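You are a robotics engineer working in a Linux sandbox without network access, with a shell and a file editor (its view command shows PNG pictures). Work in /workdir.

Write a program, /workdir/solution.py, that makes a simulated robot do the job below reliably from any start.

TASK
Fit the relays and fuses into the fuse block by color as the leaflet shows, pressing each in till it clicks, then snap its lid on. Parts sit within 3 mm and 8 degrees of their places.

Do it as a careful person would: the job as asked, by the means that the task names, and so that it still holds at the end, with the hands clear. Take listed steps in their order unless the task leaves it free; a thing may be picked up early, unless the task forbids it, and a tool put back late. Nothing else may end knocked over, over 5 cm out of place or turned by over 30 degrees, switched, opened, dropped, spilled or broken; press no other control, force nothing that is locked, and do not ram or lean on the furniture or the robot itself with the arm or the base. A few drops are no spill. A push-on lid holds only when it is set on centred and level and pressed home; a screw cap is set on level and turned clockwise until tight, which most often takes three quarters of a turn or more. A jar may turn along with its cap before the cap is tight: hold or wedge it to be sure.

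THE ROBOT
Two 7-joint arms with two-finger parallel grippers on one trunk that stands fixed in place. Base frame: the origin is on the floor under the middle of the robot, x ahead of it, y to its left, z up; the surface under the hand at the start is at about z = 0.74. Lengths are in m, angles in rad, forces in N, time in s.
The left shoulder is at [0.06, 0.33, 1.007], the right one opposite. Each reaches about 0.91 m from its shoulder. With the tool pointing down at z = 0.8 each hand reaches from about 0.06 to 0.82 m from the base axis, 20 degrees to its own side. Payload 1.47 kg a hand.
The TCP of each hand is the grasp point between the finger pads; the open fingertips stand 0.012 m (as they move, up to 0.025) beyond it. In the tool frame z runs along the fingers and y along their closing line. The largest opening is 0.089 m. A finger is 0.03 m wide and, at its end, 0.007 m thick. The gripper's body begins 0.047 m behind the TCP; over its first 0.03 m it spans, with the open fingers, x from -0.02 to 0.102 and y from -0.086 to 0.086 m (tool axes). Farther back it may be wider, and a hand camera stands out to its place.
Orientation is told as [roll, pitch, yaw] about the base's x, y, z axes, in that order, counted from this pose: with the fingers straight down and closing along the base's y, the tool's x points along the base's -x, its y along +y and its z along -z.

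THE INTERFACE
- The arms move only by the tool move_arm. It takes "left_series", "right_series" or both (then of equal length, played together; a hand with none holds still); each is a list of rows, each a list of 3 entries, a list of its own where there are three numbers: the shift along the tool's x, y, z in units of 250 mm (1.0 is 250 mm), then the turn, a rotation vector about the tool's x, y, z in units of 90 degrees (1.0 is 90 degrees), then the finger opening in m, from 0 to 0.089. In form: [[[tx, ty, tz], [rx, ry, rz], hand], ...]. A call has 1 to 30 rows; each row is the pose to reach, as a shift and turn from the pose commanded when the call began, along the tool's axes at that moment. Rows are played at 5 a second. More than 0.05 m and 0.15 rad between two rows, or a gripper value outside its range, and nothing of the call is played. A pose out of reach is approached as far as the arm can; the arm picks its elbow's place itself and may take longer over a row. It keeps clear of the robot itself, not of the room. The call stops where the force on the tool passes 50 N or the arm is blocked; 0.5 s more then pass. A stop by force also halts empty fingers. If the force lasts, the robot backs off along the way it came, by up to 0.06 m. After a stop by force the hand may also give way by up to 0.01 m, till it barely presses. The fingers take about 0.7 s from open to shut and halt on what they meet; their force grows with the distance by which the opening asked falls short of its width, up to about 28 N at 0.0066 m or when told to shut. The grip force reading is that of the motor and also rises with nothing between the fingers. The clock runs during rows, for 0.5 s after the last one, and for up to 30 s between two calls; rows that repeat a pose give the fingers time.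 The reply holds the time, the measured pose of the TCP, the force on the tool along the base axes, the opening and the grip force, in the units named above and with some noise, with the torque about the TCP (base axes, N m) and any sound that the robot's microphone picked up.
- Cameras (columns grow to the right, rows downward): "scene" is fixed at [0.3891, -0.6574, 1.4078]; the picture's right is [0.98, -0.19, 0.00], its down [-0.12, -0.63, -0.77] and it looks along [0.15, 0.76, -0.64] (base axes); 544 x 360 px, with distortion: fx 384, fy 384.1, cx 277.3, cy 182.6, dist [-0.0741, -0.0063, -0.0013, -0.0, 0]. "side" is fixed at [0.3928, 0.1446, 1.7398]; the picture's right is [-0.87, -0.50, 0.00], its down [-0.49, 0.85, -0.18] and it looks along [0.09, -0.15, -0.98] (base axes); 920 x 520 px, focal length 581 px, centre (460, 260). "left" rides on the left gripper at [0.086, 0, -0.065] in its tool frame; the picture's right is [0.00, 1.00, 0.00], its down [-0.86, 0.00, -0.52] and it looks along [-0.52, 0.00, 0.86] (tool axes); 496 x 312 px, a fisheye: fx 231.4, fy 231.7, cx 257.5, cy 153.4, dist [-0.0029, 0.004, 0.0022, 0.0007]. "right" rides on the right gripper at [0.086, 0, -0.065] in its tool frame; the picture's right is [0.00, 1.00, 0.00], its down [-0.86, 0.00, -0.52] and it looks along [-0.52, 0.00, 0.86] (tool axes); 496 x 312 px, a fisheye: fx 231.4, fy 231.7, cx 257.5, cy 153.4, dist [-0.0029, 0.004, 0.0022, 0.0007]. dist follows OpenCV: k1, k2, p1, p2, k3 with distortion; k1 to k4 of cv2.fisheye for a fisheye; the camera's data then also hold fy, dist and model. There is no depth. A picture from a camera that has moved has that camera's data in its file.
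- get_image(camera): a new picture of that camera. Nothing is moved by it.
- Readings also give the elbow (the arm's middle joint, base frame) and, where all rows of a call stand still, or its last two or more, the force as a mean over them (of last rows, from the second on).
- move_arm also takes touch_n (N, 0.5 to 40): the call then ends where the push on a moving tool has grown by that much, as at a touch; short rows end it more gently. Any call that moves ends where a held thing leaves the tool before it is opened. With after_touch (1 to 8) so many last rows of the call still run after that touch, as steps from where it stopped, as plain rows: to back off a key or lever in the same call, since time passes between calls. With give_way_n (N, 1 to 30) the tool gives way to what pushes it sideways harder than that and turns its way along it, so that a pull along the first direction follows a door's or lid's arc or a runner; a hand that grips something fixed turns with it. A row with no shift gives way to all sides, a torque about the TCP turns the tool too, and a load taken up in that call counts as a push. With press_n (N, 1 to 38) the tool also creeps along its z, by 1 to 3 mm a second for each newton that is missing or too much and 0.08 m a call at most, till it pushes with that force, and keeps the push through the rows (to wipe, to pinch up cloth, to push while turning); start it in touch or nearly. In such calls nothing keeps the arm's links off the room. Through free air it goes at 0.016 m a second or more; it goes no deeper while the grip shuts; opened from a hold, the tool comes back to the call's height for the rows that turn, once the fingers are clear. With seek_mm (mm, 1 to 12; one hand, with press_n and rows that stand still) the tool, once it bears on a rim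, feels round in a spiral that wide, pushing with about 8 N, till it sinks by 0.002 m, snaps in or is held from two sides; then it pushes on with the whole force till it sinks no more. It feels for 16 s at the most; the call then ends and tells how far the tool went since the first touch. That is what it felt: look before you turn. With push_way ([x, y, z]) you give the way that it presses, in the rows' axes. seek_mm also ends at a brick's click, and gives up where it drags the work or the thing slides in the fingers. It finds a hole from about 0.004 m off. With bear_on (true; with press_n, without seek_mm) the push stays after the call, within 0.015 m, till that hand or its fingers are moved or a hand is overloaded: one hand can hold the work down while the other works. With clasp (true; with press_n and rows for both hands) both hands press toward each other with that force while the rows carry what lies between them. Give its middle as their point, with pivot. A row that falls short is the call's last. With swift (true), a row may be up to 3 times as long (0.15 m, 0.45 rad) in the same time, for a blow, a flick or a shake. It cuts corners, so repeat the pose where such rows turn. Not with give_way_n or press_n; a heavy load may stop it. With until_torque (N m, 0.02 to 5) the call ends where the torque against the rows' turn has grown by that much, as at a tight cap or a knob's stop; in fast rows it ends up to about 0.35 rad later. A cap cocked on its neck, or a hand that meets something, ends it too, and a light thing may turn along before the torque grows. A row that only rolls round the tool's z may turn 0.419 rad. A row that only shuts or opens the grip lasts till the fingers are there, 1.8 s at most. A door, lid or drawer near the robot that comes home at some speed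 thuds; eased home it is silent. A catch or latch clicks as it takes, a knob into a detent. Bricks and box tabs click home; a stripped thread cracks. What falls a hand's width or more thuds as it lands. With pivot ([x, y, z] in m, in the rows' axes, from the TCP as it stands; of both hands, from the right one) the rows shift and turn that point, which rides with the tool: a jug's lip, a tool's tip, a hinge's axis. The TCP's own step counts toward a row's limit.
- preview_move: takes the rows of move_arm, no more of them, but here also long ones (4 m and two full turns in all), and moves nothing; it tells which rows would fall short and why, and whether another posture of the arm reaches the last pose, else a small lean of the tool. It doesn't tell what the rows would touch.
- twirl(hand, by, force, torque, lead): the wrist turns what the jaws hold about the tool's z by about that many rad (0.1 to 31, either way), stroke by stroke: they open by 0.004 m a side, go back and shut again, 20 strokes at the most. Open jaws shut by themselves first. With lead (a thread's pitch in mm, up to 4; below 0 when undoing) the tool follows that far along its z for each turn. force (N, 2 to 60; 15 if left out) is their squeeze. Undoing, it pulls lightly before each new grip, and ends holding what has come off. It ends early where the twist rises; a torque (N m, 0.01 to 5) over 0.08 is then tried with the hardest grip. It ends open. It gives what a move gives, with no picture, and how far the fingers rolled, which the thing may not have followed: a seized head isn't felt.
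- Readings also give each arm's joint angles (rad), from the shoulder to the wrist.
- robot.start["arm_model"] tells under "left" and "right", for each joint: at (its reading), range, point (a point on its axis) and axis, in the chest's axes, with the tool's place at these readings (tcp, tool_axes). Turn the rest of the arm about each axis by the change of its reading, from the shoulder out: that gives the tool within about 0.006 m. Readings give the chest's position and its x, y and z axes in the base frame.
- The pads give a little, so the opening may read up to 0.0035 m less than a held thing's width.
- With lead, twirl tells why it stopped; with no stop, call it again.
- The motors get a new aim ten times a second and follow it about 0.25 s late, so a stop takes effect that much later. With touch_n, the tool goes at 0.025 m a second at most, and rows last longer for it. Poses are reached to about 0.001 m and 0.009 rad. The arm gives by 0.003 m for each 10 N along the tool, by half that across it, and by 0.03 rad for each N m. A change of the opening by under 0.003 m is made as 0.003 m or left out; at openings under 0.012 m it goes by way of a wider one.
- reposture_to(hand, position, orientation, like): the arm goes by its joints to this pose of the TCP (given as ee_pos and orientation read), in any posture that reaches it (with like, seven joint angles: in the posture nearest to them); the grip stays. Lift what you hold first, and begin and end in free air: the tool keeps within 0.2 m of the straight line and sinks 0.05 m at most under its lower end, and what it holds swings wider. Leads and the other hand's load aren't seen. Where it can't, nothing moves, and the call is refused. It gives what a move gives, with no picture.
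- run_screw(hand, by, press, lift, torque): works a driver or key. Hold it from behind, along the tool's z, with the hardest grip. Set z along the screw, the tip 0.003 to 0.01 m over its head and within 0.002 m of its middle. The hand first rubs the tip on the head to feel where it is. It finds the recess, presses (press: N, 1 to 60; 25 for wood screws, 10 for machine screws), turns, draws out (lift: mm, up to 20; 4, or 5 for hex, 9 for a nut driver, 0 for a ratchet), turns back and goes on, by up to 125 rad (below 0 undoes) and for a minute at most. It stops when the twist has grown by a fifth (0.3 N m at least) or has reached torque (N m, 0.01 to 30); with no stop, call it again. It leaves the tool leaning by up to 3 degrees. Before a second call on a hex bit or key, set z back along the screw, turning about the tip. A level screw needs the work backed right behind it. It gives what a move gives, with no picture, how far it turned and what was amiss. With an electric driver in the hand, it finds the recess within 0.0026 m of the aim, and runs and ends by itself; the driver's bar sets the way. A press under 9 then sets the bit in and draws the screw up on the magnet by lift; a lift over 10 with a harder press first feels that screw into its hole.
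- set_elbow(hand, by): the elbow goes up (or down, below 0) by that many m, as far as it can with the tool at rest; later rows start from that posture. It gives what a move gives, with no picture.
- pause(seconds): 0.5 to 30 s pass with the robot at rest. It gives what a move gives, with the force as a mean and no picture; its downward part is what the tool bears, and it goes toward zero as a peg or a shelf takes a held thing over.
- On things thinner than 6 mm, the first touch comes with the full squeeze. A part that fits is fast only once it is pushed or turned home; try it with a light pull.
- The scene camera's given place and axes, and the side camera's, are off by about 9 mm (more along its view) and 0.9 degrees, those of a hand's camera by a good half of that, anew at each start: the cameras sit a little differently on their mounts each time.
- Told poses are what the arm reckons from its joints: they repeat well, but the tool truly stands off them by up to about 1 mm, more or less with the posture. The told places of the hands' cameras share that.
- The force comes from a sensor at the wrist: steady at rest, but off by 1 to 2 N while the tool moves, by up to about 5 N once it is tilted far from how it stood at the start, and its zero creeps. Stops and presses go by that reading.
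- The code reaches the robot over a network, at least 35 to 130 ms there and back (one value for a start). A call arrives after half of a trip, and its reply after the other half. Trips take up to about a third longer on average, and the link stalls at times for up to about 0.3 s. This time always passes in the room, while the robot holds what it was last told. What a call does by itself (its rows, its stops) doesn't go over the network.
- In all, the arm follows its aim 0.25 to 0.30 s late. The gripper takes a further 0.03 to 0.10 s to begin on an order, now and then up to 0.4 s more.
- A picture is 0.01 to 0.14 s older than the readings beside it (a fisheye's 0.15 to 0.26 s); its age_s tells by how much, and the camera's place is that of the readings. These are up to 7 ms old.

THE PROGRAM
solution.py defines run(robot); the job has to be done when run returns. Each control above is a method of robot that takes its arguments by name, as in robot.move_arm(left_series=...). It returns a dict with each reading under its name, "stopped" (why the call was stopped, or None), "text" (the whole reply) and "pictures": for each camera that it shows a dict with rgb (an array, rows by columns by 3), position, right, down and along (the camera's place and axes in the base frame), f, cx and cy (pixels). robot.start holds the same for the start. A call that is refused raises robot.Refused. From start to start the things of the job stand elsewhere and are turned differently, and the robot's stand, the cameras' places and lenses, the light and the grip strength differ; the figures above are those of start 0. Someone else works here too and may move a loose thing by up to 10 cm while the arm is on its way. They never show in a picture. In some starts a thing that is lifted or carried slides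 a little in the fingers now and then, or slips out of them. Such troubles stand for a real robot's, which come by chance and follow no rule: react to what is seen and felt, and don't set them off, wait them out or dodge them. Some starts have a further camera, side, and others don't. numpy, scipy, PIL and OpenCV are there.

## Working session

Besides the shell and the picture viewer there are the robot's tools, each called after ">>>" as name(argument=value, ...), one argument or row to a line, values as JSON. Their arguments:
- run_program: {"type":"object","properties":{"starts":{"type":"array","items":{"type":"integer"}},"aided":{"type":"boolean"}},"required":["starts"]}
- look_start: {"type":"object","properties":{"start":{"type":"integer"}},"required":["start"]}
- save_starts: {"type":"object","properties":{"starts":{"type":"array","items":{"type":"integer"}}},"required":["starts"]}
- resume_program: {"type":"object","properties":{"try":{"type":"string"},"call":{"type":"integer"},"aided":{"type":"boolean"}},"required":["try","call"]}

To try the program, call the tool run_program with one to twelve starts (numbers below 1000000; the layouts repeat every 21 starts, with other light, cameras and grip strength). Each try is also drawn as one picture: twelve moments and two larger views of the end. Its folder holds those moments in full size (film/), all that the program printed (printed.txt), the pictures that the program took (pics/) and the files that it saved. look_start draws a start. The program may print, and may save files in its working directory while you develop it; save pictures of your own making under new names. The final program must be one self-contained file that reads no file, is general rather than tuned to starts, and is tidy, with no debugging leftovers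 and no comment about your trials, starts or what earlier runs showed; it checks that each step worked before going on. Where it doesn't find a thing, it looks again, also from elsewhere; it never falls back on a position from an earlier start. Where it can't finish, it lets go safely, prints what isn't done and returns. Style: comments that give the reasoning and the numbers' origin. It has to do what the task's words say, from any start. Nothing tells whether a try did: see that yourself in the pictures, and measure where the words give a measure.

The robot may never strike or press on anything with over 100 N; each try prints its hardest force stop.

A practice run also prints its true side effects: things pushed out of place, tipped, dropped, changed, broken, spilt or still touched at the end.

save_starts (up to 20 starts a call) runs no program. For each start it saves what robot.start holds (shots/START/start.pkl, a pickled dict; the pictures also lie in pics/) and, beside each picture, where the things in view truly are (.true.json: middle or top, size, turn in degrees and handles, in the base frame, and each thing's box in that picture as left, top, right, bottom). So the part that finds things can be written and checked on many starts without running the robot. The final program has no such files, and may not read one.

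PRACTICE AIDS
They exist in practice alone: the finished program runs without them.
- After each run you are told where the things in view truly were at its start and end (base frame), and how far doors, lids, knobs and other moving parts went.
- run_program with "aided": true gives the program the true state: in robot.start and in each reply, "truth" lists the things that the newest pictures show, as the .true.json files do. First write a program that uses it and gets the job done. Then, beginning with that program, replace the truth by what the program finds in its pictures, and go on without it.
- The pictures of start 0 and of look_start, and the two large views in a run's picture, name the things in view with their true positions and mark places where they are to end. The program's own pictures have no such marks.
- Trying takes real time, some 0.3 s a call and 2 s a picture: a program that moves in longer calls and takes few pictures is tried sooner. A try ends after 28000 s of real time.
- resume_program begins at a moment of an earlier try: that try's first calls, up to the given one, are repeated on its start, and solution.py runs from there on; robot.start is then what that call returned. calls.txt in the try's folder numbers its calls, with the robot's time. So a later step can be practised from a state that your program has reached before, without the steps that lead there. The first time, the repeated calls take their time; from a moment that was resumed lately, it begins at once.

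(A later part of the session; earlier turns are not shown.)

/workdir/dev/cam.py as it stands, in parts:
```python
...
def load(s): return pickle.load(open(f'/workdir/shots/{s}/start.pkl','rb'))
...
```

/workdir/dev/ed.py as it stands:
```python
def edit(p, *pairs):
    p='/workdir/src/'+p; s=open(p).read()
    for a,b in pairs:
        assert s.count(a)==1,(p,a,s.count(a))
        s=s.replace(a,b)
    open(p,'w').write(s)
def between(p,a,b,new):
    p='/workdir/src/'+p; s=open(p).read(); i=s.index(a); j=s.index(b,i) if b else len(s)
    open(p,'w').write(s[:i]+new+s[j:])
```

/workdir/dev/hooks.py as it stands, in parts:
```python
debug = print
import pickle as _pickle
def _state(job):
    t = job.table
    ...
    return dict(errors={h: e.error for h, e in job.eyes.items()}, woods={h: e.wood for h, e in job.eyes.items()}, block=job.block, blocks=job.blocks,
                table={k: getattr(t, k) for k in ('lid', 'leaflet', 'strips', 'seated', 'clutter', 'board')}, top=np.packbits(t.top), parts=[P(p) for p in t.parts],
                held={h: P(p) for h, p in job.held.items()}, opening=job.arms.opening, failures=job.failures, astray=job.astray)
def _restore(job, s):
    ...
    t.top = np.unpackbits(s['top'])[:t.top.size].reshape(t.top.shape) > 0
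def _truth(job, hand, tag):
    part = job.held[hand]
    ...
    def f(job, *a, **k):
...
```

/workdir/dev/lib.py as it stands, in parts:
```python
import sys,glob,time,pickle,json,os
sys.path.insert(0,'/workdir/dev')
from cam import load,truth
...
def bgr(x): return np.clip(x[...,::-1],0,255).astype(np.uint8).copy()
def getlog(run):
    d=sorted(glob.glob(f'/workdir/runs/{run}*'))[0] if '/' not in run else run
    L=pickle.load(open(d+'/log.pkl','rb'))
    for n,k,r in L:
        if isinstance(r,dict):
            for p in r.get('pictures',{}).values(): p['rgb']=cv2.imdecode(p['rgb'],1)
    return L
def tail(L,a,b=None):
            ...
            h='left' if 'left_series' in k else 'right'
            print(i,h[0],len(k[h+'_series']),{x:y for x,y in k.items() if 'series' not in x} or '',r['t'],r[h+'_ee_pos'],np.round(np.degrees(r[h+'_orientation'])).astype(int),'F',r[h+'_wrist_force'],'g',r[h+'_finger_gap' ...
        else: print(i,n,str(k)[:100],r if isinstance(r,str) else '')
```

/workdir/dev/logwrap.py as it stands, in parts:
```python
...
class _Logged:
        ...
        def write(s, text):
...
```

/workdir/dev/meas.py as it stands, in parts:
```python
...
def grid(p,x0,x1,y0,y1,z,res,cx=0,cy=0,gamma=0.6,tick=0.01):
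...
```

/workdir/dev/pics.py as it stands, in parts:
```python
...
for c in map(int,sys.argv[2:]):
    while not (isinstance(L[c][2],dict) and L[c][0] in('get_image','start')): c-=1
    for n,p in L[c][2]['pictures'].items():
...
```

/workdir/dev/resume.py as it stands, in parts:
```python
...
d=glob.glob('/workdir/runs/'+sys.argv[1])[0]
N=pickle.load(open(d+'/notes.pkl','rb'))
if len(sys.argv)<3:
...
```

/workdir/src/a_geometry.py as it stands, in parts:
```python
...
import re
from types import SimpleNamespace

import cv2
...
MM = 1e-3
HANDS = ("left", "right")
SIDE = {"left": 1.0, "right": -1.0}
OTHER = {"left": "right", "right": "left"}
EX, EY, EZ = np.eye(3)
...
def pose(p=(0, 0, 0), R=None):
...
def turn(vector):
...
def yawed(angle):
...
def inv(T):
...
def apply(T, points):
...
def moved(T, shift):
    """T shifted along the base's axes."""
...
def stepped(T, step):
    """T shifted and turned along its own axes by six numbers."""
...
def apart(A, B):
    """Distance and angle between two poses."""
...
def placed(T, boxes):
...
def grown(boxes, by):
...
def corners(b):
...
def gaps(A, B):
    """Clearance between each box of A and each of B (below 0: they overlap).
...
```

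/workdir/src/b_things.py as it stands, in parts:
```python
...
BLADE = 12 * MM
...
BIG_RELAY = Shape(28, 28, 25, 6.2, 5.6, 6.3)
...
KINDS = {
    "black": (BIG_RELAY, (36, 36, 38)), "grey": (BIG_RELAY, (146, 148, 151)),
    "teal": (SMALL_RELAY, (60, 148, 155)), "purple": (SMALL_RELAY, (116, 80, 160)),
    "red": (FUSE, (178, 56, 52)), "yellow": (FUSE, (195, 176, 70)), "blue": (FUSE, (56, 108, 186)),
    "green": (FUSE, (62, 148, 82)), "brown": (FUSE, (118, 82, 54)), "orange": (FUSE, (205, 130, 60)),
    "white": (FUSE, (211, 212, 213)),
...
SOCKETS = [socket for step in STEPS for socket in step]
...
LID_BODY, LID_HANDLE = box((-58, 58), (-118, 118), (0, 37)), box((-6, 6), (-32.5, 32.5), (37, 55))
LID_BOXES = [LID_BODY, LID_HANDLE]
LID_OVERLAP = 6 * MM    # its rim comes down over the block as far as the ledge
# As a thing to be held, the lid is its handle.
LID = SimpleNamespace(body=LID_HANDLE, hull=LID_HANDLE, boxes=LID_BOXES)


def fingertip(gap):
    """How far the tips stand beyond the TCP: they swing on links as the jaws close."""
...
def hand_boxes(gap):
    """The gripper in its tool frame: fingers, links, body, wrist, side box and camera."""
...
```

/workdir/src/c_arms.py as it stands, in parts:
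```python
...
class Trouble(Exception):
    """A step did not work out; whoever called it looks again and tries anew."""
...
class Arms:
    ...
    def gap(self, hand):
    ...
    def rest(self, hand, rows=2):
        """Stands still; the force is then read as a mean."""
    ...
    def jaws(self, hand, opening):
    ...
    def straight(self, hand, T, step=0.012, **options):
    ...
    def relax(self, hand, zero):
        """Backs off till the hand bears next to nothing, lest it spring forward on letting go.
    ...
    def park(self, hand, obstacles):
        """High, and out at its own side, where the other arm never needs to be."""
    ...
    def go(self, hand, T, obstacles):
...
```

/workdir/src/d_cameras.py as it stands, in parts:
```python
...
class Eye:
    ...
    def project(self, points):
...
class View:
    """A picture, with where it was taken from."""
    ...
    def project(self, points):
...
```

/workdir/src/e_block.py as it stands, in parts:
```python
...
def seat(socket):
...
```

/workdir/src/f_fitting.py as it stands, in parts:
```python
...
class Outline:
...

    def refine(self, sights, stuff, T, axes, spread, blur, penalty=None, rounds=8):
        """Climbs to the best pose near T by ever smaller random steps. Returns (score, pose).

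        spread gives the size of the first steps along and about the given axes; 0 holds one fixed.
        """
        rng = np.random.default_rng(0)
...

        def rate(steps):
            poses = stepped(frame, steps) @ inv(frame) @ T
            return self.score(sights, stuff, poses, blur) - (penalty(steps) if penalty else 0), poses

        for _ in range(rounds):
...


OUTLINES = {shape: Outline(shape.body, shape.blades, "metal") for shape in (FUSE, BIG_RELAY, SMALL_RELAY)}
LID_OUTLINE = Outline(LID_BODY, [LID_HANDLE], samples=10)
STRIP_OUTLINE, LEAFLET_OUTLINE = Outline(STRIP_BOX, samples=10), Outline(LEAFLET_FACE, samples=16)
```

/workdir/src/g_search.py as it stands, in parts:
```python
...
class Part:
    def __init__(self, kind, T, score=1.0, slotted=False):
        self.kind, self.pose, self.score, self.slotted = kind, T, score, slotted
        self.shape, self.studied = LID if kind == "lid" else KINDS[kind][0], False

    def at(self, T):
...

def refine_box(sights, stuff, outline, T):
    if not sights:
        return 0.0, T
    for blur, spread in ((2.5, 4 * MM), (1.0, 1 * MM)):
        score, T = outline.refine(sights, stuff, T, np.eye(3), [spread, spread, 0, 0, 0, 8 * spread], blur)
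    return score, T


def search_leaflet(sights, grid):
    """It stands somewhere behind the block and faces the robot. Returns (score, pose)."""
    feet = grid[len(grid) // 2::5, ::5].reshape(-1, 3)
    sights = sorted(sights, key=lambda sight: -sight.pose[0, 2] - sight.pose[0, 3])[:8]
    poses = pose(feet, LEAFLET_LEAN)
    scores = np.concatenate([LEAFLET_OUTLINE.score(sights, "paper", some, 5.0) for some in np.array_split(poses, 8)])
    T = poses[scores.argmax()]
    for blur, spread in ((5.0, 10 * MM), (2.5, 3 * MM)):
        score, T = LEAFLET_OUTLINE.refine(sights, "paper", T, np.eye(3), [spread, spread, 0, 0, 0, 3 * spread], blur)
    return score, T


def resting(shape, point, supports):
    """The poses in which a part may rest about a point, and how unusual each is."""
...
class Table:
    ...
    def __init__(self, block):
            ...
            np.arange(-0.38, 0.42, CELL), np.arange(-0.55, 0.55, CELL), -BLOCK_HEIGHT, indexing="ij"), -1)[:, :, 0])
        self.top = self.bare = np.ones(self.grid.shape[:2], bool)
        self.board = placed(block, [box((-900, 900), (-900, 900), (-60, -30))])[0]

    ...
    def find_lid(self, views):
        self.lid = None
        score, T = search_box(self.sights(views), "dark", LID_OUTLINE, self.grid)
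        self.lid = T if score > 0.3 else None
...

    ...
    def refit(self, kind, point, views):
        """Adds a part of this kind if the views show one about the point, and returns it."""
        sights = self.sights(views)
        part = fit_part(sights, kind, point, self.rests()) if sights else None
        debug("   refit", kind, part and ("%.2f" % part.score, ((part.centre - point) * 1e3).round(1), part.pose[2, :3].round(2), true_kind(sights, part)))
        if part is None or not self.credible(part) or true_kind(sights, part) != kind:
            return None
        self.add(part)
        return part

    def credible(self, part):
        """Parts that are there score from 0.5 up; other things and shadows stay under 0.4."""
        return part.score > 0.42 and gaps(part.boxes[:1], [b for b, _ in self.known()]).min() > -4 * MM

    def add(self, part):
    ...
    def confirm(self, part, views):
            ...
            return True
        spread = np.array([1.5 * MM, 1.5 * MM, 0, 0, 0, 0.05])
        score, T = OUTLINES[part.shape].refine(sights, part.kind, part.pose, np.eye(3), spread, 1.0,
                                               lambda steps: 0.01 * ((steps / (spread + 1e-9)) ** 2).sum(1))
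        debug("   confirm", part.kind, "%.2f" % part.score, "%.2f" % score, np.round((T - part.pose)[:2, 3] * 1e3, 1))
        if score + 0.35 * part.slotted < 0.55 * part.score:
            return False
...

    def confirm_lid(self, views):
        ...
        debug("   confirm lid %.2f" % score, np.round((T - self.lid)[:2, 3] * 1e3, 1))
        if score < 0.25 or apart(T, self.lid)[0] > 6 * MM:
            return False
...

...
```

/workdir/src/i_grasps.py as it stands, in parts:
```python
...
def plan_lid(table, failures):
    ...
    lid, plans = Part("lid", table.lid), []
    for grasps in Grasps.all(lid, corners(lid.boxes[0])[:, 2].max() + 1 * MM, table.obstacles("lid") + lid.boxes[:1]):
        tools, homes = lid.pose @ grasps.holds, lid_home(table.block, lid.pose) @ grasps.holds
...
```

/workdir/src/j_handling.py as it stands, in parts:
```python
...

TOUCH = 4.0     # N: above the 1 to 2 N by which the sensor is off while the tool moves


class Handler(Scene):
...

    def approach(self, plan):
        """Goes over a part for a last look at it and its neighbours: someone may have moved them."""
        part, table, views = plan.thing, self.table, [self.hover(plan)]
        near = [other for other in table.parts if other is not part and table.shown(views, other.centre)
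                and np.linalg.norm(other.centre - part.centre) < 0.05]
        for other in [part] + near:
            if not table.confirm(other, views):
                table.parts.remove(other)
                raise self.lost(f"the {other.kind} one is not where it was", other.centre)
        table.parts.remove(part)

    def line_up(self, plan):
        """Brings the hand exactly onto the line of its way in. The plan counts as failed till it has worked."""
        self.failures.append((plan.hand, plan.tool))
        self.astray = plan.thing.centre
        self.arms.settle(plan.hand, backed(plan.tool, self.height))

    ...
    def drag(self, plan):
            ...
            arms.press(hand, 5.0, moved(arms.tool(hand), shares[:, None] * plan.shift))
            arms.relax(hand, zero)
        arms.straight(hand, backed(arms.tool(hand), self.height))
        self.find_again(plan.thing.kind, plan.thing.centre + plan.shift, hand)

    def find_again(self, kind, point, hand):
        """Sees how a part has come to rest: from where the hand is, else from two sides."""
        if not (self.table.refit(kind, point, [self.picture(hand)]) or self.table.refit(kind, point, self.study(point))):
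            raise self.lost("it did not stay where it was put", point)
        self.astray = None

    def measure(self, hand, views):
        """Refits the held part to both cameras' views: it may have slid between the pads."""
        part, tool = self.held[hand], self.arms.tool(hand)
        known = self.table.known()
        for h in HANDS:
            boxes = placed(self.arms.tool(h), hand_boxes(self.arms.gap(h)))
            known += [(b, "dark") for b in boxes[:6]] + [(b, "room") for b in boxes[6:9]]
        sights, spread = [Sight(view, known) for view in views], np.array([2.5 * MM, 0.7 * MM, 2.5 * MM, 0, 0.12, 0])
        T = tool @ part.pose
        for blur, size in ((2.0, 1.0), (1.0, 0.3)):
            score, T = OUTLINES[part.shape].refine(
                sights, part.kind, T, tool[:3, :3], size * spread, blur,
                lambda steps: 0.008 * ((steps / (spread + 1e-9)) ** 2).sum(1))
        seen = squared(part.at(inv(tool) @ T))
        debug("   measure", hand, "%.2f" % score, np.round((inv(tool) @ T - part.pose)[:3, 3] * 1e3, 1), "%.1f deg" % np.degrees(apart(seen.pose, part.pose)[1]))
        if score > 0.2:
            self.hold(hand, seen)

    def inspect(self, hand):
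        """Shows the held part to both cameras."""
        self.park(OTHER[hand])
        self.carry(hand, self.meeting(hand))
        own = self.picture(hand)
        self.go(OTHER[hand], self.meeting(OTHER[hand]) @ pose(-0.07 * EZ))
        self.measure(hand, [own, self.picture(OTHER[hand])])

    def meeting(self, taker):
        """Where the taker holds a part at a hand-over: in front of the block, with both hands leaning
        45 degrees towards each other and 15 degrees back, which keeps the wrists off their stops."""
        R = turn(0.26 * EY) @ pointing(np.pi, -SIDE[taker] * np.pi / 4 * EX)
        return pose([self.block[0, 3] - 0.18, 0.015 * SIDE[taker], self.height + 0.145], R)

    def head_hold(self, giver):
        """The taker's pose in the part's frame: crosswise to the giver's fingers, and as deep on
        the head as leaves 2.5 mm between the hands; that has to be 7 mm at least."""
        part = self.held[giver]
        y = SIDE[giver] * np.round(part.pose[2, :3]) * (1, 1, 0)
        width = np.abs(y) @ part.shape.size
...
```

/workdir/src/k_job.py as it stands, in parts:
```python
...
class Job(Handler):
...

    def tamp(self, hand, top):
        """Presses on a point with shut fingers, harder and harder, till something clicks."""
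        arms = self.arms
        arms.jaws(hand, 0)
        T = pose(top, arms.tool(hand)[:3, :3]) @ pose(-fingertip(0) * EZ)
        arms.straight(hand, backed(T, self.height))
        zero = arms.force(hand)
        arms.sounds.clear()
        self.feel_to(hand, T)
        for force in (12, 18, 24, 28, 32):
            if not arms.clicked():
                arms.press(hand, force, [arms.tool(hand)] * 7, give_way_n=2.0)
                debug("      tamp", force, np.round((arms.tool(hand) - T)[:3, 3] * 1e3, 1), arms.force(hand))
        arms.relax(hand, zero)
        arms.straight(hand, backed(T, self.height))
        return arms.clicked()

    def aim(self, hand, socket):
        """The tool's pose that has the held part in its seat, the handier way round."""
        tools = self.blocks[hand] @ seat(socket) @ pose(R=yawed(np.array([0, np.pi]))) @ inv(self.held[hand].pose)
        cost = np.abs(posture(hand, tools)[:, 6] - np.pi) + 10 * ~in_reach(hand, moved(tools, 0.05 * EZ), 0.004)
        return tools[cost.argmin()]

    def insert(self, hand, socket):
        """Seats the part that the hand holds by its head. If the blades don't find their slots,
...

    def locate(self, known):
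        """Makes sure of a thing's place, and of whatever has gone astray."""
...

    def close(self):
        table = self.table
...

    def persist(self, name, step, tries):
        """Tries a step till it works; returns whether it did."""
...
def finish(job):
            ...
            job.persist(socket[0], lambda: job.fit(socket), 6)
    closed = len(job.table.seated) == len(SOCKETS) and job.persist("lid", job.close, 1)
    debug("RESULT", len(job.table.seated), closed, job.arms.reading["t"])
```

View /tmp/m.png

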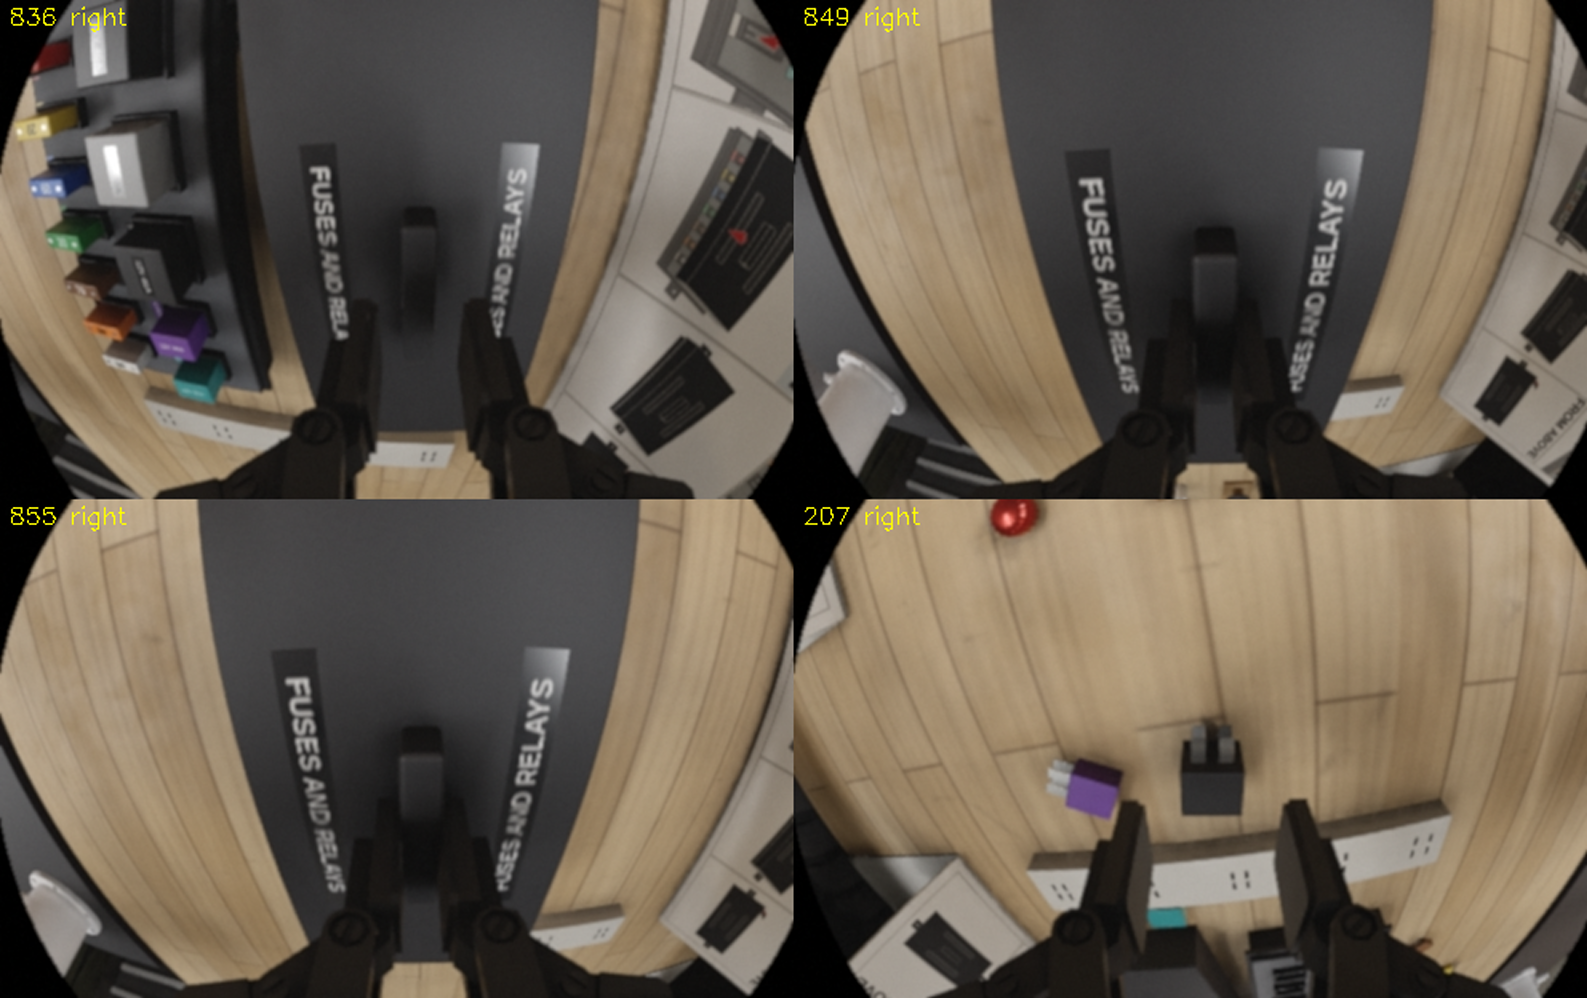

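```bash
cd /workdir && export OMP_NUM_THREADS=1 OPENBLAS_NUM_THREADS=1 && cat > dev/replay.py <<'E'
from lib import *
import pickle as _pickle, types
_h=open('/workdir/dev/hooks.py').read()
exec(_h[_h.index('def _state'):_h.index('def _truth')])
class Run:
    def __init__(s,name):
        s.name=name; s.dir=sorted(glob.glob(f'/workdir/runs/{name}*'))[0]
        s.L=pickle.load(open(s.dir+'/log.pkl','rb')); s.N=pickle.load(open(s.dir+'/notes.pkl','rb'))
        s.start=s.dec(s.L[0][2])
    def dec(s,r):
        return dict(r,pictures={c:dict(p,rgb=cv2.imdecode(p['rgb'],1)) for c,p in r['pictures'].items()})
    def reading(s,c):
        while s.L[c][0]=='get_image' or not isinstance(s.L[c][2],dict): c-=1
        return s.L[c][2]
    def job(s,c,tag=None):
        i,t,b=[n for n in s.N if n[0]<=c and tag in(None,n[1])][-1]; d=pickle.loads(b)
        j=Job(types.SimpleNamespace(start=s.start,Refused=Exception)); _restore(j,d['state']); j.arms.reading=s.reading(c); j.hand=d['hand']; return j
    def shots(s,a,b): return [c for c in range(a,b+1) if s.L[c][0]=='get_image']
    def view(s,j,c):
        h=s.L[c][1]['camera']; return View(j.eyes[h],s.dec(s.L[c][2])['pictures'][h],s.reading(c)[h+'_finger_gap'])
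    def truth(s,c,kind,near):
        tr=[t for t in s.L[c][2].get('truth',[]) if kind in t['name'].split()]
        return min(tr,key=lambda t:np.linalg.norm(t['centre']-near)) if tr else None
def draw(view,boxes,colour=(0,255,0),im=None,k=2):
    if im is None: im=cv2.resize(bgr(view.rgb),None,fx=k,fy=k,interpolation=cv2.INTER_CUBIC)
    for b in boxes:
        P=corners(b)
        for i in range(8):
            for j in range(i):
                if bin(i^j).count('1')==1:
                    px=(view.project(np.linspace(P[i],P[j],8))+.5)*k-.5
                    cv2.polylines(im,[np.round(px*4).astype(np.int32)],False,colour,1,cv2.LINE_AA,2)
    return im
def sheet(ims,cols,out='/tmp/m.png'):
    ims=list(ims)
    while len(ims)%cols: ims.append(0*ims[0])
    cv2.imwrite(out,np.vstack([np.hstack(ims[i:i+cols]) for i in range(0,len(ims),cols)]))
E
cat > /tmp/e1.py <<'E'
import sys; sys.path.insert(0,'/workdir/dev')
from ed import *
edit('a_geometry.py',("from types import SimpleNamespace\n",""))
edit('b_things.py',('''# As a thing to be held, the lid is its handle.
LID = SimpleNamespace(body=LID_HANDLE, hull=LID_HANDLE, boxes=LID_BOXES)
''','''

class LID:
    """As a thing to be held, the lid is its handle."""
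    body, hull, boxes = LID_HANDLE, LID_HANDLE, LID_BOXES
'''))
edit('f_fitting.py',('''LID_OUTLINE = Outline(LID_BODY, [LID_HANDLE], samples=10)
''','''OUTLINES[LID] = Outline(LID_BODY, [LID_HANDLE], samples=10)
'''))
s=open('/workdir/src/g_search.py').read().replace('LID_OUTLINE','OUTLINES[LID]'); open('/workdir/src/g_search.py','w').write(s)
edit('g_search.py',('''        self.shape, self.studied = LID if kind == "lid" else KINDS[kind][0], False
''','''        self.shape, self.stuff = (LID, "dark") if kind == "lid" else (KINDS[kind][0], kind)
        self.studied = False
'''))
E
python /tmp/e1.py; cat > dev/t_slide.py <<'E'
from replay import *
for name in sys.argv[1:]:
  R=Run(name)
  for c,tag,_ in R.N:
    if tag!='measure': continue
    j=R.job(c,'measure'); hand=j.hand; part,tool=j.held[hand],j.arms.tool(hand)
    views=[R.view(j,k) for k in R.shots(c-8,c)[-2:]]
    known=j.table.known()
    for h in HANDS:
        boxes=placed(j.arms.tool(h),hand_boxes(j.arms.gap(h)))
        known+=[(b,"dark") for b in boxes[:6]]+[(b,"room") for b in boxes[6:]]
    sights=[Sight(v,known) for v in views]; O=OUTLINES[part.shape]
    spread=np.array([2.5*MM,0.7*MM,2.5*MM,0,0.12,0])
    def refined(T):
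        for blur,size in((2.0,1.0),(1.0,0.3)):
            score,T=O.refine(sights,part.stuff,T,tool[:3,:3],size*spread,blur,lambda st:0.008*((st/(spread+1e-9))**2).sum(1))
        return score,T
    t0=time.time()
    near=refined(tool@part.pose)
    sh=np.arange(-24,25,3)*MM
    pads=pose(0.018*EZ)
    slides=np.array([pose((x,0,z))@pads@pose(R=turn(a*EY))@inv(pads)@part.pose for x in sh for z in sh for a in np.radians(np.arange(-36,37,12))])
    far=refined(tool@slides[O.score(sights,part.stuff,tool@slides,2.0).argmax()])
    def err(T):
        cc=(T@part.shape.hull[0])[:3,3]; tr=R.truth(c,part.kind,cc)
        return np.linalg.norm(cc-tr['centre'])*1e3 if tr else -1
    rot=refined(near[1]@pose(R=yawed(np.pi/2)))[0]-near[0] if part.shape is BIG_RELAY else 0
    if part.shape is BIG_RELAY or apart(near[1],far[1])[0]>2*MM or err(near[1])>2:
        print(name,c,part.kind,'near %.2f err %.1f | far %.2f err %.1f | rot %+.2f'%(near[0],err(near[1]),far[0],err(far[1]),rot),'%.1fs'%(time.time()-t0),flush=True)
E
cd dev; python t_slide.py 020_start1 020_start3 & python t_slide.py 020_start7 020_start18 > /tmp/o2; wait; cat /tmp/o2
```

```text
020_start1 125 grey near 0.43 err 1.8 | far 0.43 err 1.8 | rot -0.13 0.7s
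020_start1 136 grey near 0.21 err 3.0 | far 0.21 err 3.0 | rot -0.08 0.6s
020_start1 174 black near 0.03 err 11.5 | far 0.30 err 1.8 | rot -0.09 0.6s
020_start1 205 black near 0.24 err 1.0 | far 0.24 err 1.0 | rot -0.12 0.7s
020_start1 216 black near 0.21 err 1.3 | far 0.21 err 1.3 | rot -0.08 0.7s
020_start1 259 black near 0.25 err 0.6 | far 0.25 err 0.6 | rot -0.12 0.6s
020_start1 271 black near 0.24 err 0.5 | far 0.24 err 0.5 | rot -0.12 0.6s
020_start1 303 black near 0.06 err 1.5 | far 0.06 err 1.5 | rot +0.10 0.7s
020_start1 315 black near 0.14 err 2.8 | far 0.14 err 2.8 | rot +0.08 0.6s
020_start1 347 black near 0.09 err 2.0 | far 0.09 err 2.0 | rot -0.01 0.6s
020_start1 378 black near 0.09 err 1.3 | far 0.09 err 1.3 | rot +0.03 0.6s
020_start1 446 black near 0.24 err 0.7 | far 0.24 err 0.7 | rot -0.12 0.6s
020_start1 458 black near 0.22 err 1.3 | far 0.22 err 1.3 | rot -0.11 0.6s
020_start1 560 teal near -0.02 err 10.8 | far 0.31 err 1.6 | rot +0.00 0.5s
020_start1 584 teal near 0.00 err 11.2 | far 0.33 err 1.5 | rot +0.00 0.5s
020_start1 700 purple near 0.44 err 2.8 | far 0.44 err 2.8 | rot +0.00 0.5s
020_start1 787 green near 0.68 err 2.2 | far 0.68 err 2.2 | rot +0.00 0.4s
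020_start1 799 green near 0.39 err 2.1 | far 0.39 err 2.1 | rot +0.00 0.4s
020_start1 952 yellow near 0.77 err 2.1 | far 0.77 err 2.1 | rot +0.00 0.4s
020_start1 962 yellow near 0.59 err 2.1 | far 0.59 err 2.1 | rot +0.00 0.4s
020_start1 1022 red near 0.81 err 3.2 | far 0.81 err 3.2 | rot +0.00 0.4s
020_start1 1034 red near 0.60 err 2.6 | far 0.60 err 2.6 | rot +0.00 0.4s
020_start1 1071 white near 0.34 err 2.0 | far 0.34 err 2.0 | rot +0.00 0.4s
020_start1 1210 brown near 0.49 err 2.1 | far 0.49 err 2.1 | rot +0.00 0.4s
020_start3 118 grey near 0.30 err 0.6 | far 0.30 err 0.6 | rot -0.09 0.6s
020_start3 130 grey near 0.21 err 1.1 | far 0.21 err 1.1 | rot -0.07 0.7s
020_start3 170 black near 0.16 err 1.0 | far 0.16 err 1.0 | rot -0.03 0.7s
020_start3 182 black near 0.13 err 0.9 | far 0.13 err 0.9 | rot -0.09 0.7s
020_start3 244 black near 0.16 err 0.8 | far 0.16 err 0.8 | rot -0.06 0.6s
020_start3 256 black near 0.15 err 0.6 | far 0.15 err 0.6 | rot -0.11 0.6s
020_start3 711 white near 0.12 err 0.4 | far 0.09 err 13.1 | rot +0.00 0.4s
020_start7 148 black near 0.20 err 1.3 | far 0.20 err 1.3 | rot -0.11 0.7s
020_start7 160 black near 0.15 err 1.0 | far 0.15 err 1.0 | rot -0.09 0.6s
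020_start7 225 black near 0.24 err 1.3 | far 0.24 err 2.4 | rot -0.11 0.6s
020_start7 236 black near 0.34 err 0.5 | far 0.34 err 0.5 | rot -0.15 0.6s
020_start18 148 black near 0.20 err 0.9 | far 0.20 err 0.9 | rot -0.10 0.6s
020_start18 160 black near 0.21 err 0.9 | far 0.21 err 0.9 | rot -0.13 0.6s
020_start18 209 black near 0.18 err 1.9 | far 0.18 err 1.9 | rot -0.12 0.6s
020_start18 221 black near 0.27 err 0.5 | far 0.27 err 0.5 | rot -0.19 0.6s
020_start18 345 green near 0.68 err 2.0 | far 0.68 err 2.0 | rot +0.00 0.4s
020_start18 653 white near 0.31 err 2.1 | far 0.31 err 2.1 | rot +0.00 0.4s
```

```bash
cd /workdir && cat > /tmp/e2.py <<'E'
import sys; sys.path.insert(0,'/workdir/dev')
from ed import *
# --- a prior in refine, instead of ad hoc penalties
edit('f_fitting.py',
('''    def refine(self, sights, stuff, T, axes, spread, blur, penalty=None, rounds=8):
        """Climbs to the best pose near T by ever smaller random steps. Returns (score, pose).

        spread gives the size of the first steps along and about the given axes; 0 holds one fixed.
        """''','''    def refine(self, sights, stuff, T, axes, spread, blur, tie=0.0, rounds=8):
        """Climbs to the best pose near T by ever smaller random steps. Returns (score, pose).

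        spread gives the size of the first steps along and about the given axes; 0 holds one fixed.
        tie is what a step of that size costs; it keeps what the pictures don't show from drifting.
        """'''),
('''            return self.score(sights, stuff, poses, blur) - (penalty(steps) if penalty else 0), poses
''','''            cost = tie * ((steps / np.maximum(spread, 1e-9)) ** 2).sum(1)
            return self.score(sights, stuff, poses, blur) - cost, poses
'''))
edit('g_search.py',
('''def refine_box(sights, stuff, outline, T):
    if not sights:
        return 0.0, T
    for blur, spread in ((2.5, 4 * MM), (1.0, 1 * MM)):
        score, T = outline.refine(sights, stuff, T, np.eye(3), [spread, spread, 0, 0, 0, 8 * spread], blur)
    return score, T
''','''def refine_box(sights, stuff, outline, T):
    if not sights:
        return 0.0, T
    for blur, spread in ((2.5, 4 * MM), (1.0, 1 * MM)):
        score, T = outline.refine(sights, stuff, T, np.eye(3), [spread, spread, 0, 0, 0, 8 * spread], blur, spread)
    return score, T


def search_fallen_lid(sights, block):
    """A lid that was let fall or set down askew lies on the block or leans on it. Returns (score, pose)."""
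    outline, rng = OUTLINES[LID], np.random.default_rng(0)
    steps = rng.uniform(-1, 1, (2400, 6)) * (0.13, 0.04, 0.015, 0.04, 0.4, 0.15) + (0, 0, 0.012, 0, 0, 0)
    steps[:, 2] -= 0.2 * np.abs(steps[:, 0])        # the farther off the block, the lower it lies
    poses, fits = stepped(block @ LID_BODY[0], steps) @ inv(LID_BODY[0]), []
    scores = np.concatenate([outline.score(sights, "dark", some, 4.0) for some in np.array_split(poses, 12)])
    for T in poses[np.argsort(-scores)[:5]]:
        for blur, spread in ((4.0, 10 * MM), (2.0, 3 * MM), (1.0, 1 * MM)):
            score, T = outline.refine(sights, "dark", T, block[:3, :3], spread * np.array([1, 1, 1, 6, 10, 6]), blur)
        fits.append((score, T))
    return max(fits, key=lambda fit: fit[0])
'''),
('''        score, T = search_box(self.sights(views), "dark", OUTLINES[LID], self.grid)
        self.lid = T if score > 0.3 else None
''','''        sights = self.sights(views)
        score, T = search_box(sights, "dark", OUTLINES[LID], self.grid)
        if len(self.seated) == len(SOCKETS):
            debug("   flat lid %.2f" % score, T[:3, 3].round(3))
            fallen = search_fallen_lid(clearest(sights, self.block[:3, 3] + 0.05 * EZ, 4), self.block)
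            if fallen[0] > score + 0.05:
                score, T = fallen
        self.lid = T if score > 0.25 else None
'''),
('''        """Parts that are there score from 0.5 up; other things and shadows stay under 0.4."""
        return part.score > 0.42 and gaps(part.boxes[:1], [b for b, _ in self.known()]).min() > -4 * MM
''','''        """Parts that are there mostly score from 0.5 up, while other things and shadows stay under 0.4.
        Where the wood was bare before, there is nothing else that a part could be mistaken for."""
        newcomer = self.bare[footprint(grown(part.boxes[:1], CELL), self.grid)].mean() > 0.9
        return (part.score > (0.28 if newcomer else 0.42)
                and gaps(part.boxes[:1], [b for b, _ in self.known()]).min() > -4 * MM)
'''),
('''        self.top = self.bare = np.ones(self.grid.shape[:2], bool)
''','''        self.top, self.bare = np.ones(self.grid.shape[:2], bool), np.zeros(self.grid.shape[:2], bool)
'''),
('''        spread = np.array([1.5 * MM, 1.5 * MM, 0, 0, 0, 0.05])
        score, T = OUTLINES[part.shape].refine(sights, part.kind, part.pose, np.eye(3), spread, 1.0,
                                               lambda steps: 0.01 * ((steps / (spread + 1e-9)) ** 2).sum(1))
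''','''        score, T = OUTLINES[part.shape].refine(sights, part.kind, part.pose, np.eye(3),
                                               [1.5 * MM, 1.5 * MM, 0, 0, 0, 0.05], 1.0, 0.01)
'''),
("        if score + 0.35 * part.slotted < 0.55 * part.score:","        if score + 0.35 * part.slotted < 0.55 * min(part.score, 1.0):"),
("        if score < 0.25 or apart(T, self.lid)[0] > 6 * MM:","        if score < 0.2 or apart(T, self.lid)[0] > 6 * MM:"),
)
edit('i_grasps.py',
('''    for grasps in Grasps.all(lid, corners(lid.boxes[0])[:, 2].max() + 1 * MM, table.obstacles("lid") + lid.boxes[:1]):''',
 '''    for grasps in Grasps.all(lid, table.height, table.obstacles("lid") + lid.boxes[:1]):'''))
between('j_handling.py','    def approach(self, plan):','    def line_up(','''    def approach(self, plan):
        """Goes over a part for a last look at it and its neighbours: someone may have moved them.
        A lamp's glare can wash a part out from there, so one that seems gone gets a look from elsewhere."""
        part, table, views = plan.thing, self.table, [self.hover(plan)]
        near = [other for other in table.parts if other is not part and table.shown(views, other.centre)
                and np.linalg.norm(other.centre - part.centre) < 0.05]
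        doubtful = [other for other in [part] + near if not table.confirm(other, views)]
        for other in doubtful:
            if not table.confirm(other, self.vantage(plan.hand, other.centre, views)):
                table.parts.remove(other)
                raise self.lost(f"the {other.kind} one is not where it was", other.centre)
        if doubtful:
            self.go(plan.hand, backed(plan.tool, self.height))
        table.parts.remove(part)

''')
between('j_handling.py','    def measure(self, hand, views):','    def inspect(','''    def measure(self, hand, views):
        """Refits the held thing to both cameras' views."""
        part, known = self.held[hand], self.table.known()
        for h in HANDS:
            boxes = placed(self.arms.tool(h), hand_boxes(self.arms.gap(h)))
            known += [(b, "dark") for b in boxes[:6]] + [(b, "room") for b in boxes[6:]]
        score, seen = fit_held([Sight(view, known) for view in views], part, self.arms.tool(hand))
        debug("   measure", hand, "%.2f" % score, np.round((seen.pose - part.pose)[:3, 3] * 1e3, 1), "%.1f deg" % np.degrees(apart(seen.pose, part.pose)[1]))
        if score > 0.12:        # a black relay between black fingers scores from 0.13 up
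            self.hold(hand, seen)

''')
edit('j_handling.py',
('''        self.measure(hand, [own, self.picture(OTHER[hand])])

''','''        self.measure(hand, [own, self.picture(OTHER[hand])])

    def inspect_lid(self, hand):
        """The hand's own camera sees the lid's long sides, and the other one is sent to see its end."""
        other, views = OTHER[hand], [self.picture(hand)]
        ends = apply(self.arms.tool(hand) @ self.held[hand].pose, corners(LID_BODY)[[1, 3]] * (0, 1, 1))
        for _ in range(2):
            views += self.vantage(other, ends[np.argmax(SIDE[other] * ends[:, 1])], views[1:])
        self.park(other)
        self.check_grip(hand)
        self.measure(hand, views)

'''),
('''        arms.relax(hand, zero)


def squared(part):''','''        arms.relax(hand, zero)

    def abandon(self, hand):
        """Lowers the load where it is till it rests on something, and lets go of it."""
        T = self.arms.tool(hand)
        self.arms.rest(hand)
        zero, drop = self.arms.force(hand), lowest(T, self.arms.boxes(hand)) - self.height
        self.arms.straight(hand, moved(T, -drop * EZ), step=4 * MM, touch_n=3.0)
        self.arms.relax(hand, zero)
        self.astray = self.arms.tool(hand)[:3, 3]
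        self.let_go(hand, 5 * MM)


def fit_held(sights, part, tool):
    """How a held thing sits in the tool's frame. Returns (score, thing).

    It is mostly within 2 mm of how it was taken. It may also have slid and turned between the pads,
    and a big relay, being square, may have lain a quarter turn from how it seemed to.
    """
    outline, spread = OUTLINES[part.shape], np.array([2.5 * MM, 0.7 * MM, 2.5 * MM, 0, 0.12, 0])

    def fit(T, handicap=0.0):
        for blur, size in ((2.0, 1.0), (1.0, 0.3)):
            score, T = outline.refine(sights, part.stuff, T, tool[:3, :3], size * spread, blur, 0.008 * size ** 2)
        return score - handicap, T

    pads, shifts = pose(0.018 * EZ), np.arange(-24, 25, 3) * MM
    slides = tool @ stepped(pads, [(x, 0, z, 0, angle, 0) for x in shifts for z in shifts
                                   for angle in np.radians(np.arange(-36, 37, 12))]) @ inv(pads) @ part.pose
    scores = np.concatenate([outline.score(sights, part.stuff, some, 2.0) for some in np.array_split(slides, 10)])
    score, T = max(fit(tool @ part.pose), fit(slides[scores.argmax()], 0.08), key=lambda f: f[0])
    if part.shape is BIG_RELAY:
        score, T = max((score, T), fit(T @ QUARTER, 0.02), key=lambda f: f[0])
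    return score, squared(part.at(inv(tool) @ T))


def squared(part):'''),
('''TOUCH = 4.0     # N: above the 1 to 2 N by which the sensor is off while the tool moves
''','''TOUCH = 4.0     # N: above the 1 to 2 N by which the sensor is off while the tool moves
QUARTER = pose(R=yawed(np.pi / 2))
'''))
between('k_job.py','    def tamp(self, hand, top):','    def aim(','''    def tamp(self, hand, top):
        """Presses with shut fingers on what stands at or over a point, harder and harder, till it clicks.
        Returns whether it did, and how far over the point the fingers ended."""
        arms = self.arms
        arms.jaws(hand, 0)
        T = pose(top, arms.tool(hand)[:3, :3]) @ pose(-fingertip(0) * EZ)
        arms.straight(hand, moved(T, 0.025 * EZ))
        arms.rest(hand)
        zero = arms.force(hand)
        arms.sounds.clear()
        touched = self.feel_to(hand, moved(T, -5 * MM * EZ)) > 1.5 * MM
        for force in (12, 18, 24, 28, 32):
            if touched and not arms.clicked():
                arms.press(hand, force, [arms.tool(hand)] * 7, give_way_n=2.0)
                debug("      tamp", force, np.round((arms.tool(hand) - T)[:3, 3] * 1e3, 1), arms.force(hand))
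        arms.relax(hand, zero)
        left = arms.tool(hand)[2, 3] - T[2, 3]
        arms.straight(hand, moved(T, 0.05 * EZ))
        return arms.clicked(), left

''')
between('k_job.py','    def insert(self, hand, socket):','    def locate(','''    def by_head(self, hand):
        """Whether the hold still does for pushing: along the part, with the tips clear of the collar."""
        part = self.held[hand]
        tips = apply(inv(part.pose), np.array([[x, 0, fingertip(self.width(hand))] for x in (-15 * MM, 0, 15 * MM)]))
        return (part.pose[2, 2] < -0.9 and np.abs(tips[1, :2]).max() < 8 * MM
                and tips[:, 2].min() > 6.5 * MM and tips[1, 2] < part.shape.size[2] - 4 * MM)

    def enter(self, hand, home, height, entry, tilt, twist):
        """Lowers the load from over the tool pose home and pushes it there; height is where it first
        may touch. Returns whether it clicked, and whether it is at least in its place."""
        self.carry(hand, moved(home, 0.05 * EZ))
        with self.watching(hand):
            if self.feel_to(hand, moved(home, (height + 4 * MM) * EZ)) > 3 * MM:
                return False, False
        clicked = self.push_home(hand, home, entry, tilt, twist)
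        return clicked, clicked or -6 * MM < self.arms.tool(hand)[2, 3] - home[2, 3] < entry - 1.5 * MM

    def insert(self, hand, socket):
        """Seats the part that the hand holds by its head. If the blades don't find their slots,
        it is looked at again, and a big relay is also tried a quarter turn round."""
        seated, shape = self.blocks[hand] @ seat(socket), self.held[hand].shape
        for attempt in range(3):
            if attempt:
                self.inspect(hand)
            if attempt == 2 and shape is BIG_RELAY:
                self.hold(hand, self.held[hand].at(self.held[hand].pose @ QUARTER))
            if not self.by_head(hand):
                raise Trouble("it has slid in the fingers")
            self.park(OTHER[hand])
            clicked, placed_in = self.enter(hand, self.aim(hand, socket), BLADE, 7.5 * MM, 0.025, 0.04)
            if placed_in:
                break
            self.rise(hand)
            self.arms.rest(hand, 3)
            if self.arms.gap(hand) < 3 * MM:        # its blades held it back in the socket
                break
            self.check_grip(hand)
        else:
            raise Trouble("it does not go into its socket")
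        self.let_go(hand, 3.5 * MM)
        if not clicked:         # let go of, a part that has jammed in the fingers' hold can right itself
            clicked, left = self.tamp(hand, seated[:3, 3] + shape.size[2] * EZ)
            if not clicked and left < -2.5 * MM:
                raise self.lost("it did not stay in its socket", seated[:3, 3])
            if not clicked:
                self.table.add(Part(socket[0], moved(seated, left * EZ), 0.2))
                raise Trouble("it did not click")
        self.table.seated.append(socket)

''')
between('k_job.py','    def close(self):','    def persist(','''    def take_lid(self):
        table = self.table
        self.locate(lambda: table.lid is not None)
        plan = plan_lid(table, self.failures)
        if plan is None:
            raise Trouble("the fingers can't get at its handle")
        debug("lid", plan.hand, "room %.1f worth %.1f" % (plan.room * 1e3, plan.worth), plan.hold[2].round(3).tolist())
        if not table.confirm_lid([self.hover(plan)]):
            table.lid = None
            raise self.lost("it is not where it was", plan.thing.centre)
        plan.thing.pose, table.lid = table.lid, None
        self.take(plan)
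        return plan.hand

    def close(self):
        """Sets the lid on and presses it home. Its rim has to find the block's edge all round, so it is
        measured in the hand first. If it does not snap, it is left on the block, to be taken anew."""
        hand = next((h for h in HANDS if self.held[h] is not None), None) or self.take_lid()

        def home():
            held = self.held[hand].pose
            return lid_home(self.blocks[hand], self.arms.tool(hand) @ held) @ inv(held)

        for _ in range(2):
            self.carry(hand, moved(home(), 0.05 * EZ))
            self.inspect_lid(hand)
            if self.enter(hand, home(), LID_OVERLAP, 4.5 * MM, 0.01, 0.015)[0]:
                return self.let_go(hand, 5 * MM)
            with self.watching(hand):
                self.rise(hand)
        self.abandon(hand)
        raise Trouble("it did not snap on")

    def recover(self):
        """Gets both hands clear, and empty of parts."""
        for hand in HANDS:
            if self.held[hand] is not None and self.arms.gap(hand) < 3 * MM:
                self.hold(hand, None)
                self.astray = self.arms.tool(hand)[:3, 3]
            self.rise(hand)
        for hand in HANDS:
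            if self.held[hand] is not None and self.held[hand].kind != "lid":
                self.put_down(hand)

''')
edit('k_job.py',('job.persist("lid", job.close, 1)','job.persist("lid", job.close, 5)'))
s=open('/workdir/dev/hooks.py').read()
s=s.replace("top=np.packbits(t.top),","top=np.packbits(t.top), bare=np.packbits(t.bare),").replace("def _truth","    if 'bare' in s: t.bare = np.unpackbits(s['bare'])[:t.top.size].reshape(t.top.shape) > 0\ndef _truth",1)
open('/workdir/dev/hooks.py','w').write(s)
E
python /tmp/e2.py && python dev/resume.py 020_start3 832
```

```text
state of call 832 close
```

>>> resume_program(
  try="020_start3",
  call=832,
  aided=true,
)

```text
start 3: the program ran to its end; ended at 1327 s after 44 calls; force stops 0; side effects: none; picture: runs/021_start3/film.png
truly, at the start (base frame, m): red fuse middle [0.52, 0.206, 0.744], turned 139.0 degrees; yellow fuse middle [0.341, 0.034, 0.744], turned -171.0 degrees; blue fuse middle [0.727, 0.082, 0.744], turned 8.0 degrees; green fuse middle [0.486, 0.091, 0.744], turned 171.0 degrees; brown fuse middle [0.425, -0.085, 0.744], turned -41.0 degrees; orange fuse middle [0.604, 0.082, 0.744], turned -134.0 degrees; white fuse middle [0.676, 0.179, 0.744], turned -79.0 degrees; black relay middle [0.597, -0.357, 0.754], turned -100.0 degrees; grey relay middle [0.568, -0.233, 0.754], turned -43.0 degrees; black relay middle [0.369, -0.234, 0.754], turned 75.0 degrees; purple relay middle [0.665, -0.351, 0.748], turned -29.0 degrees; teal relay middle [0.654, -0.238, 0.748], turned -2.0 degrees; fuse block lid middle [0.68, -0.08, 0.767], turned -85.0 degrees
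truly, at the end (base frame, m): red fuse middle [0.511, 0.014, 0.776], turned 90.0 degrees; yellow fuse middle [0.511, -0.014, 0.775], turned 90.0 degrees; blue fuse middle [0.511, -0.042, 0.775], turned -90.0 degrees; green fuse middle [0.511, -0.07, 0.775], turned -90.0 degrees; brown fuse middle [0.511, -0.098, 0.776], turned -90.0 degrees; orange fuse middle [0.511, -0.126, 0.775], turned 90.0 degrees; white fuse middle [0.511, -0.154, 0.775], turned -90.0 degrees; black relay middle [0.565, -0.08, 0.777], turned -90.0 degrees; black relay middle [0.565, 0.012, 0.777], turned -90.0 degrees; purple relay middle [0.565, -0.122, 0.777], turned -90.0 degrees; teal relay middle [0.565, -0.158, 0.777], turned -90.0 degrees; fuse block lid middle [0.54, -0.07, 0.791], turned -90.0 degrees; decoy wing middle [0.466, 0.5, 0.759], turned 180.0 degrees; fuse block leaflet middle [0.883, -0.085, 0.873], turned -88.0 degrees; decoy battery middle [0.713, 0.421, 0.757], turned 0.0 degrees; decoy battery middle [0.713, 0.483, 0.757], turned 0.0 degrees
  44 RESULT 12 True 1327.0
```

```bash
cd /workdir && cut -c1-200 runs/021_start3/debug.txt
```

```text
   2 lid right room 5.3 worth 5.2 [0.0, 0.0, -1.0, 0.067]
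   6    confirm lid 0.56 [-0.3 -1.8]
  13    take right fit short 0.3 [-0.4 -2.   0.2]
  14    gap 12.2 of 12.0 [-0.2 -1.9  0.5]
  25       ~truth before err(tool) [-1.2 -0.2  1.2] tilt 0 vs 1 yaw -90.0
  25    measure right 0.33 [ 1.6 -0.  -0.7] 0.4 deg
  25       ~truth after  err(tool) [ 0.6 -0.2  0.5] tilt 0 vs 1 yaw -90.0
  32       ~truth at socket err(tool) [-0.2  0.3 -0.2] tilt 0 vs 0 yaw -90.0
  34       press 9 give_way_n [-0.2  0.3  0.9] [-2.5 -2.4  7.4] 
  35       press 15 give_way_n [-0.4  0.2  0.8] [-0.6 -1.3 13.4] 
  36    heard: snap
  36       press 19 pivot [-0.6  0.2 -0.1] [-5.5 -3.8 17.5] 
  44 RESULT 12 True 1327.0
```

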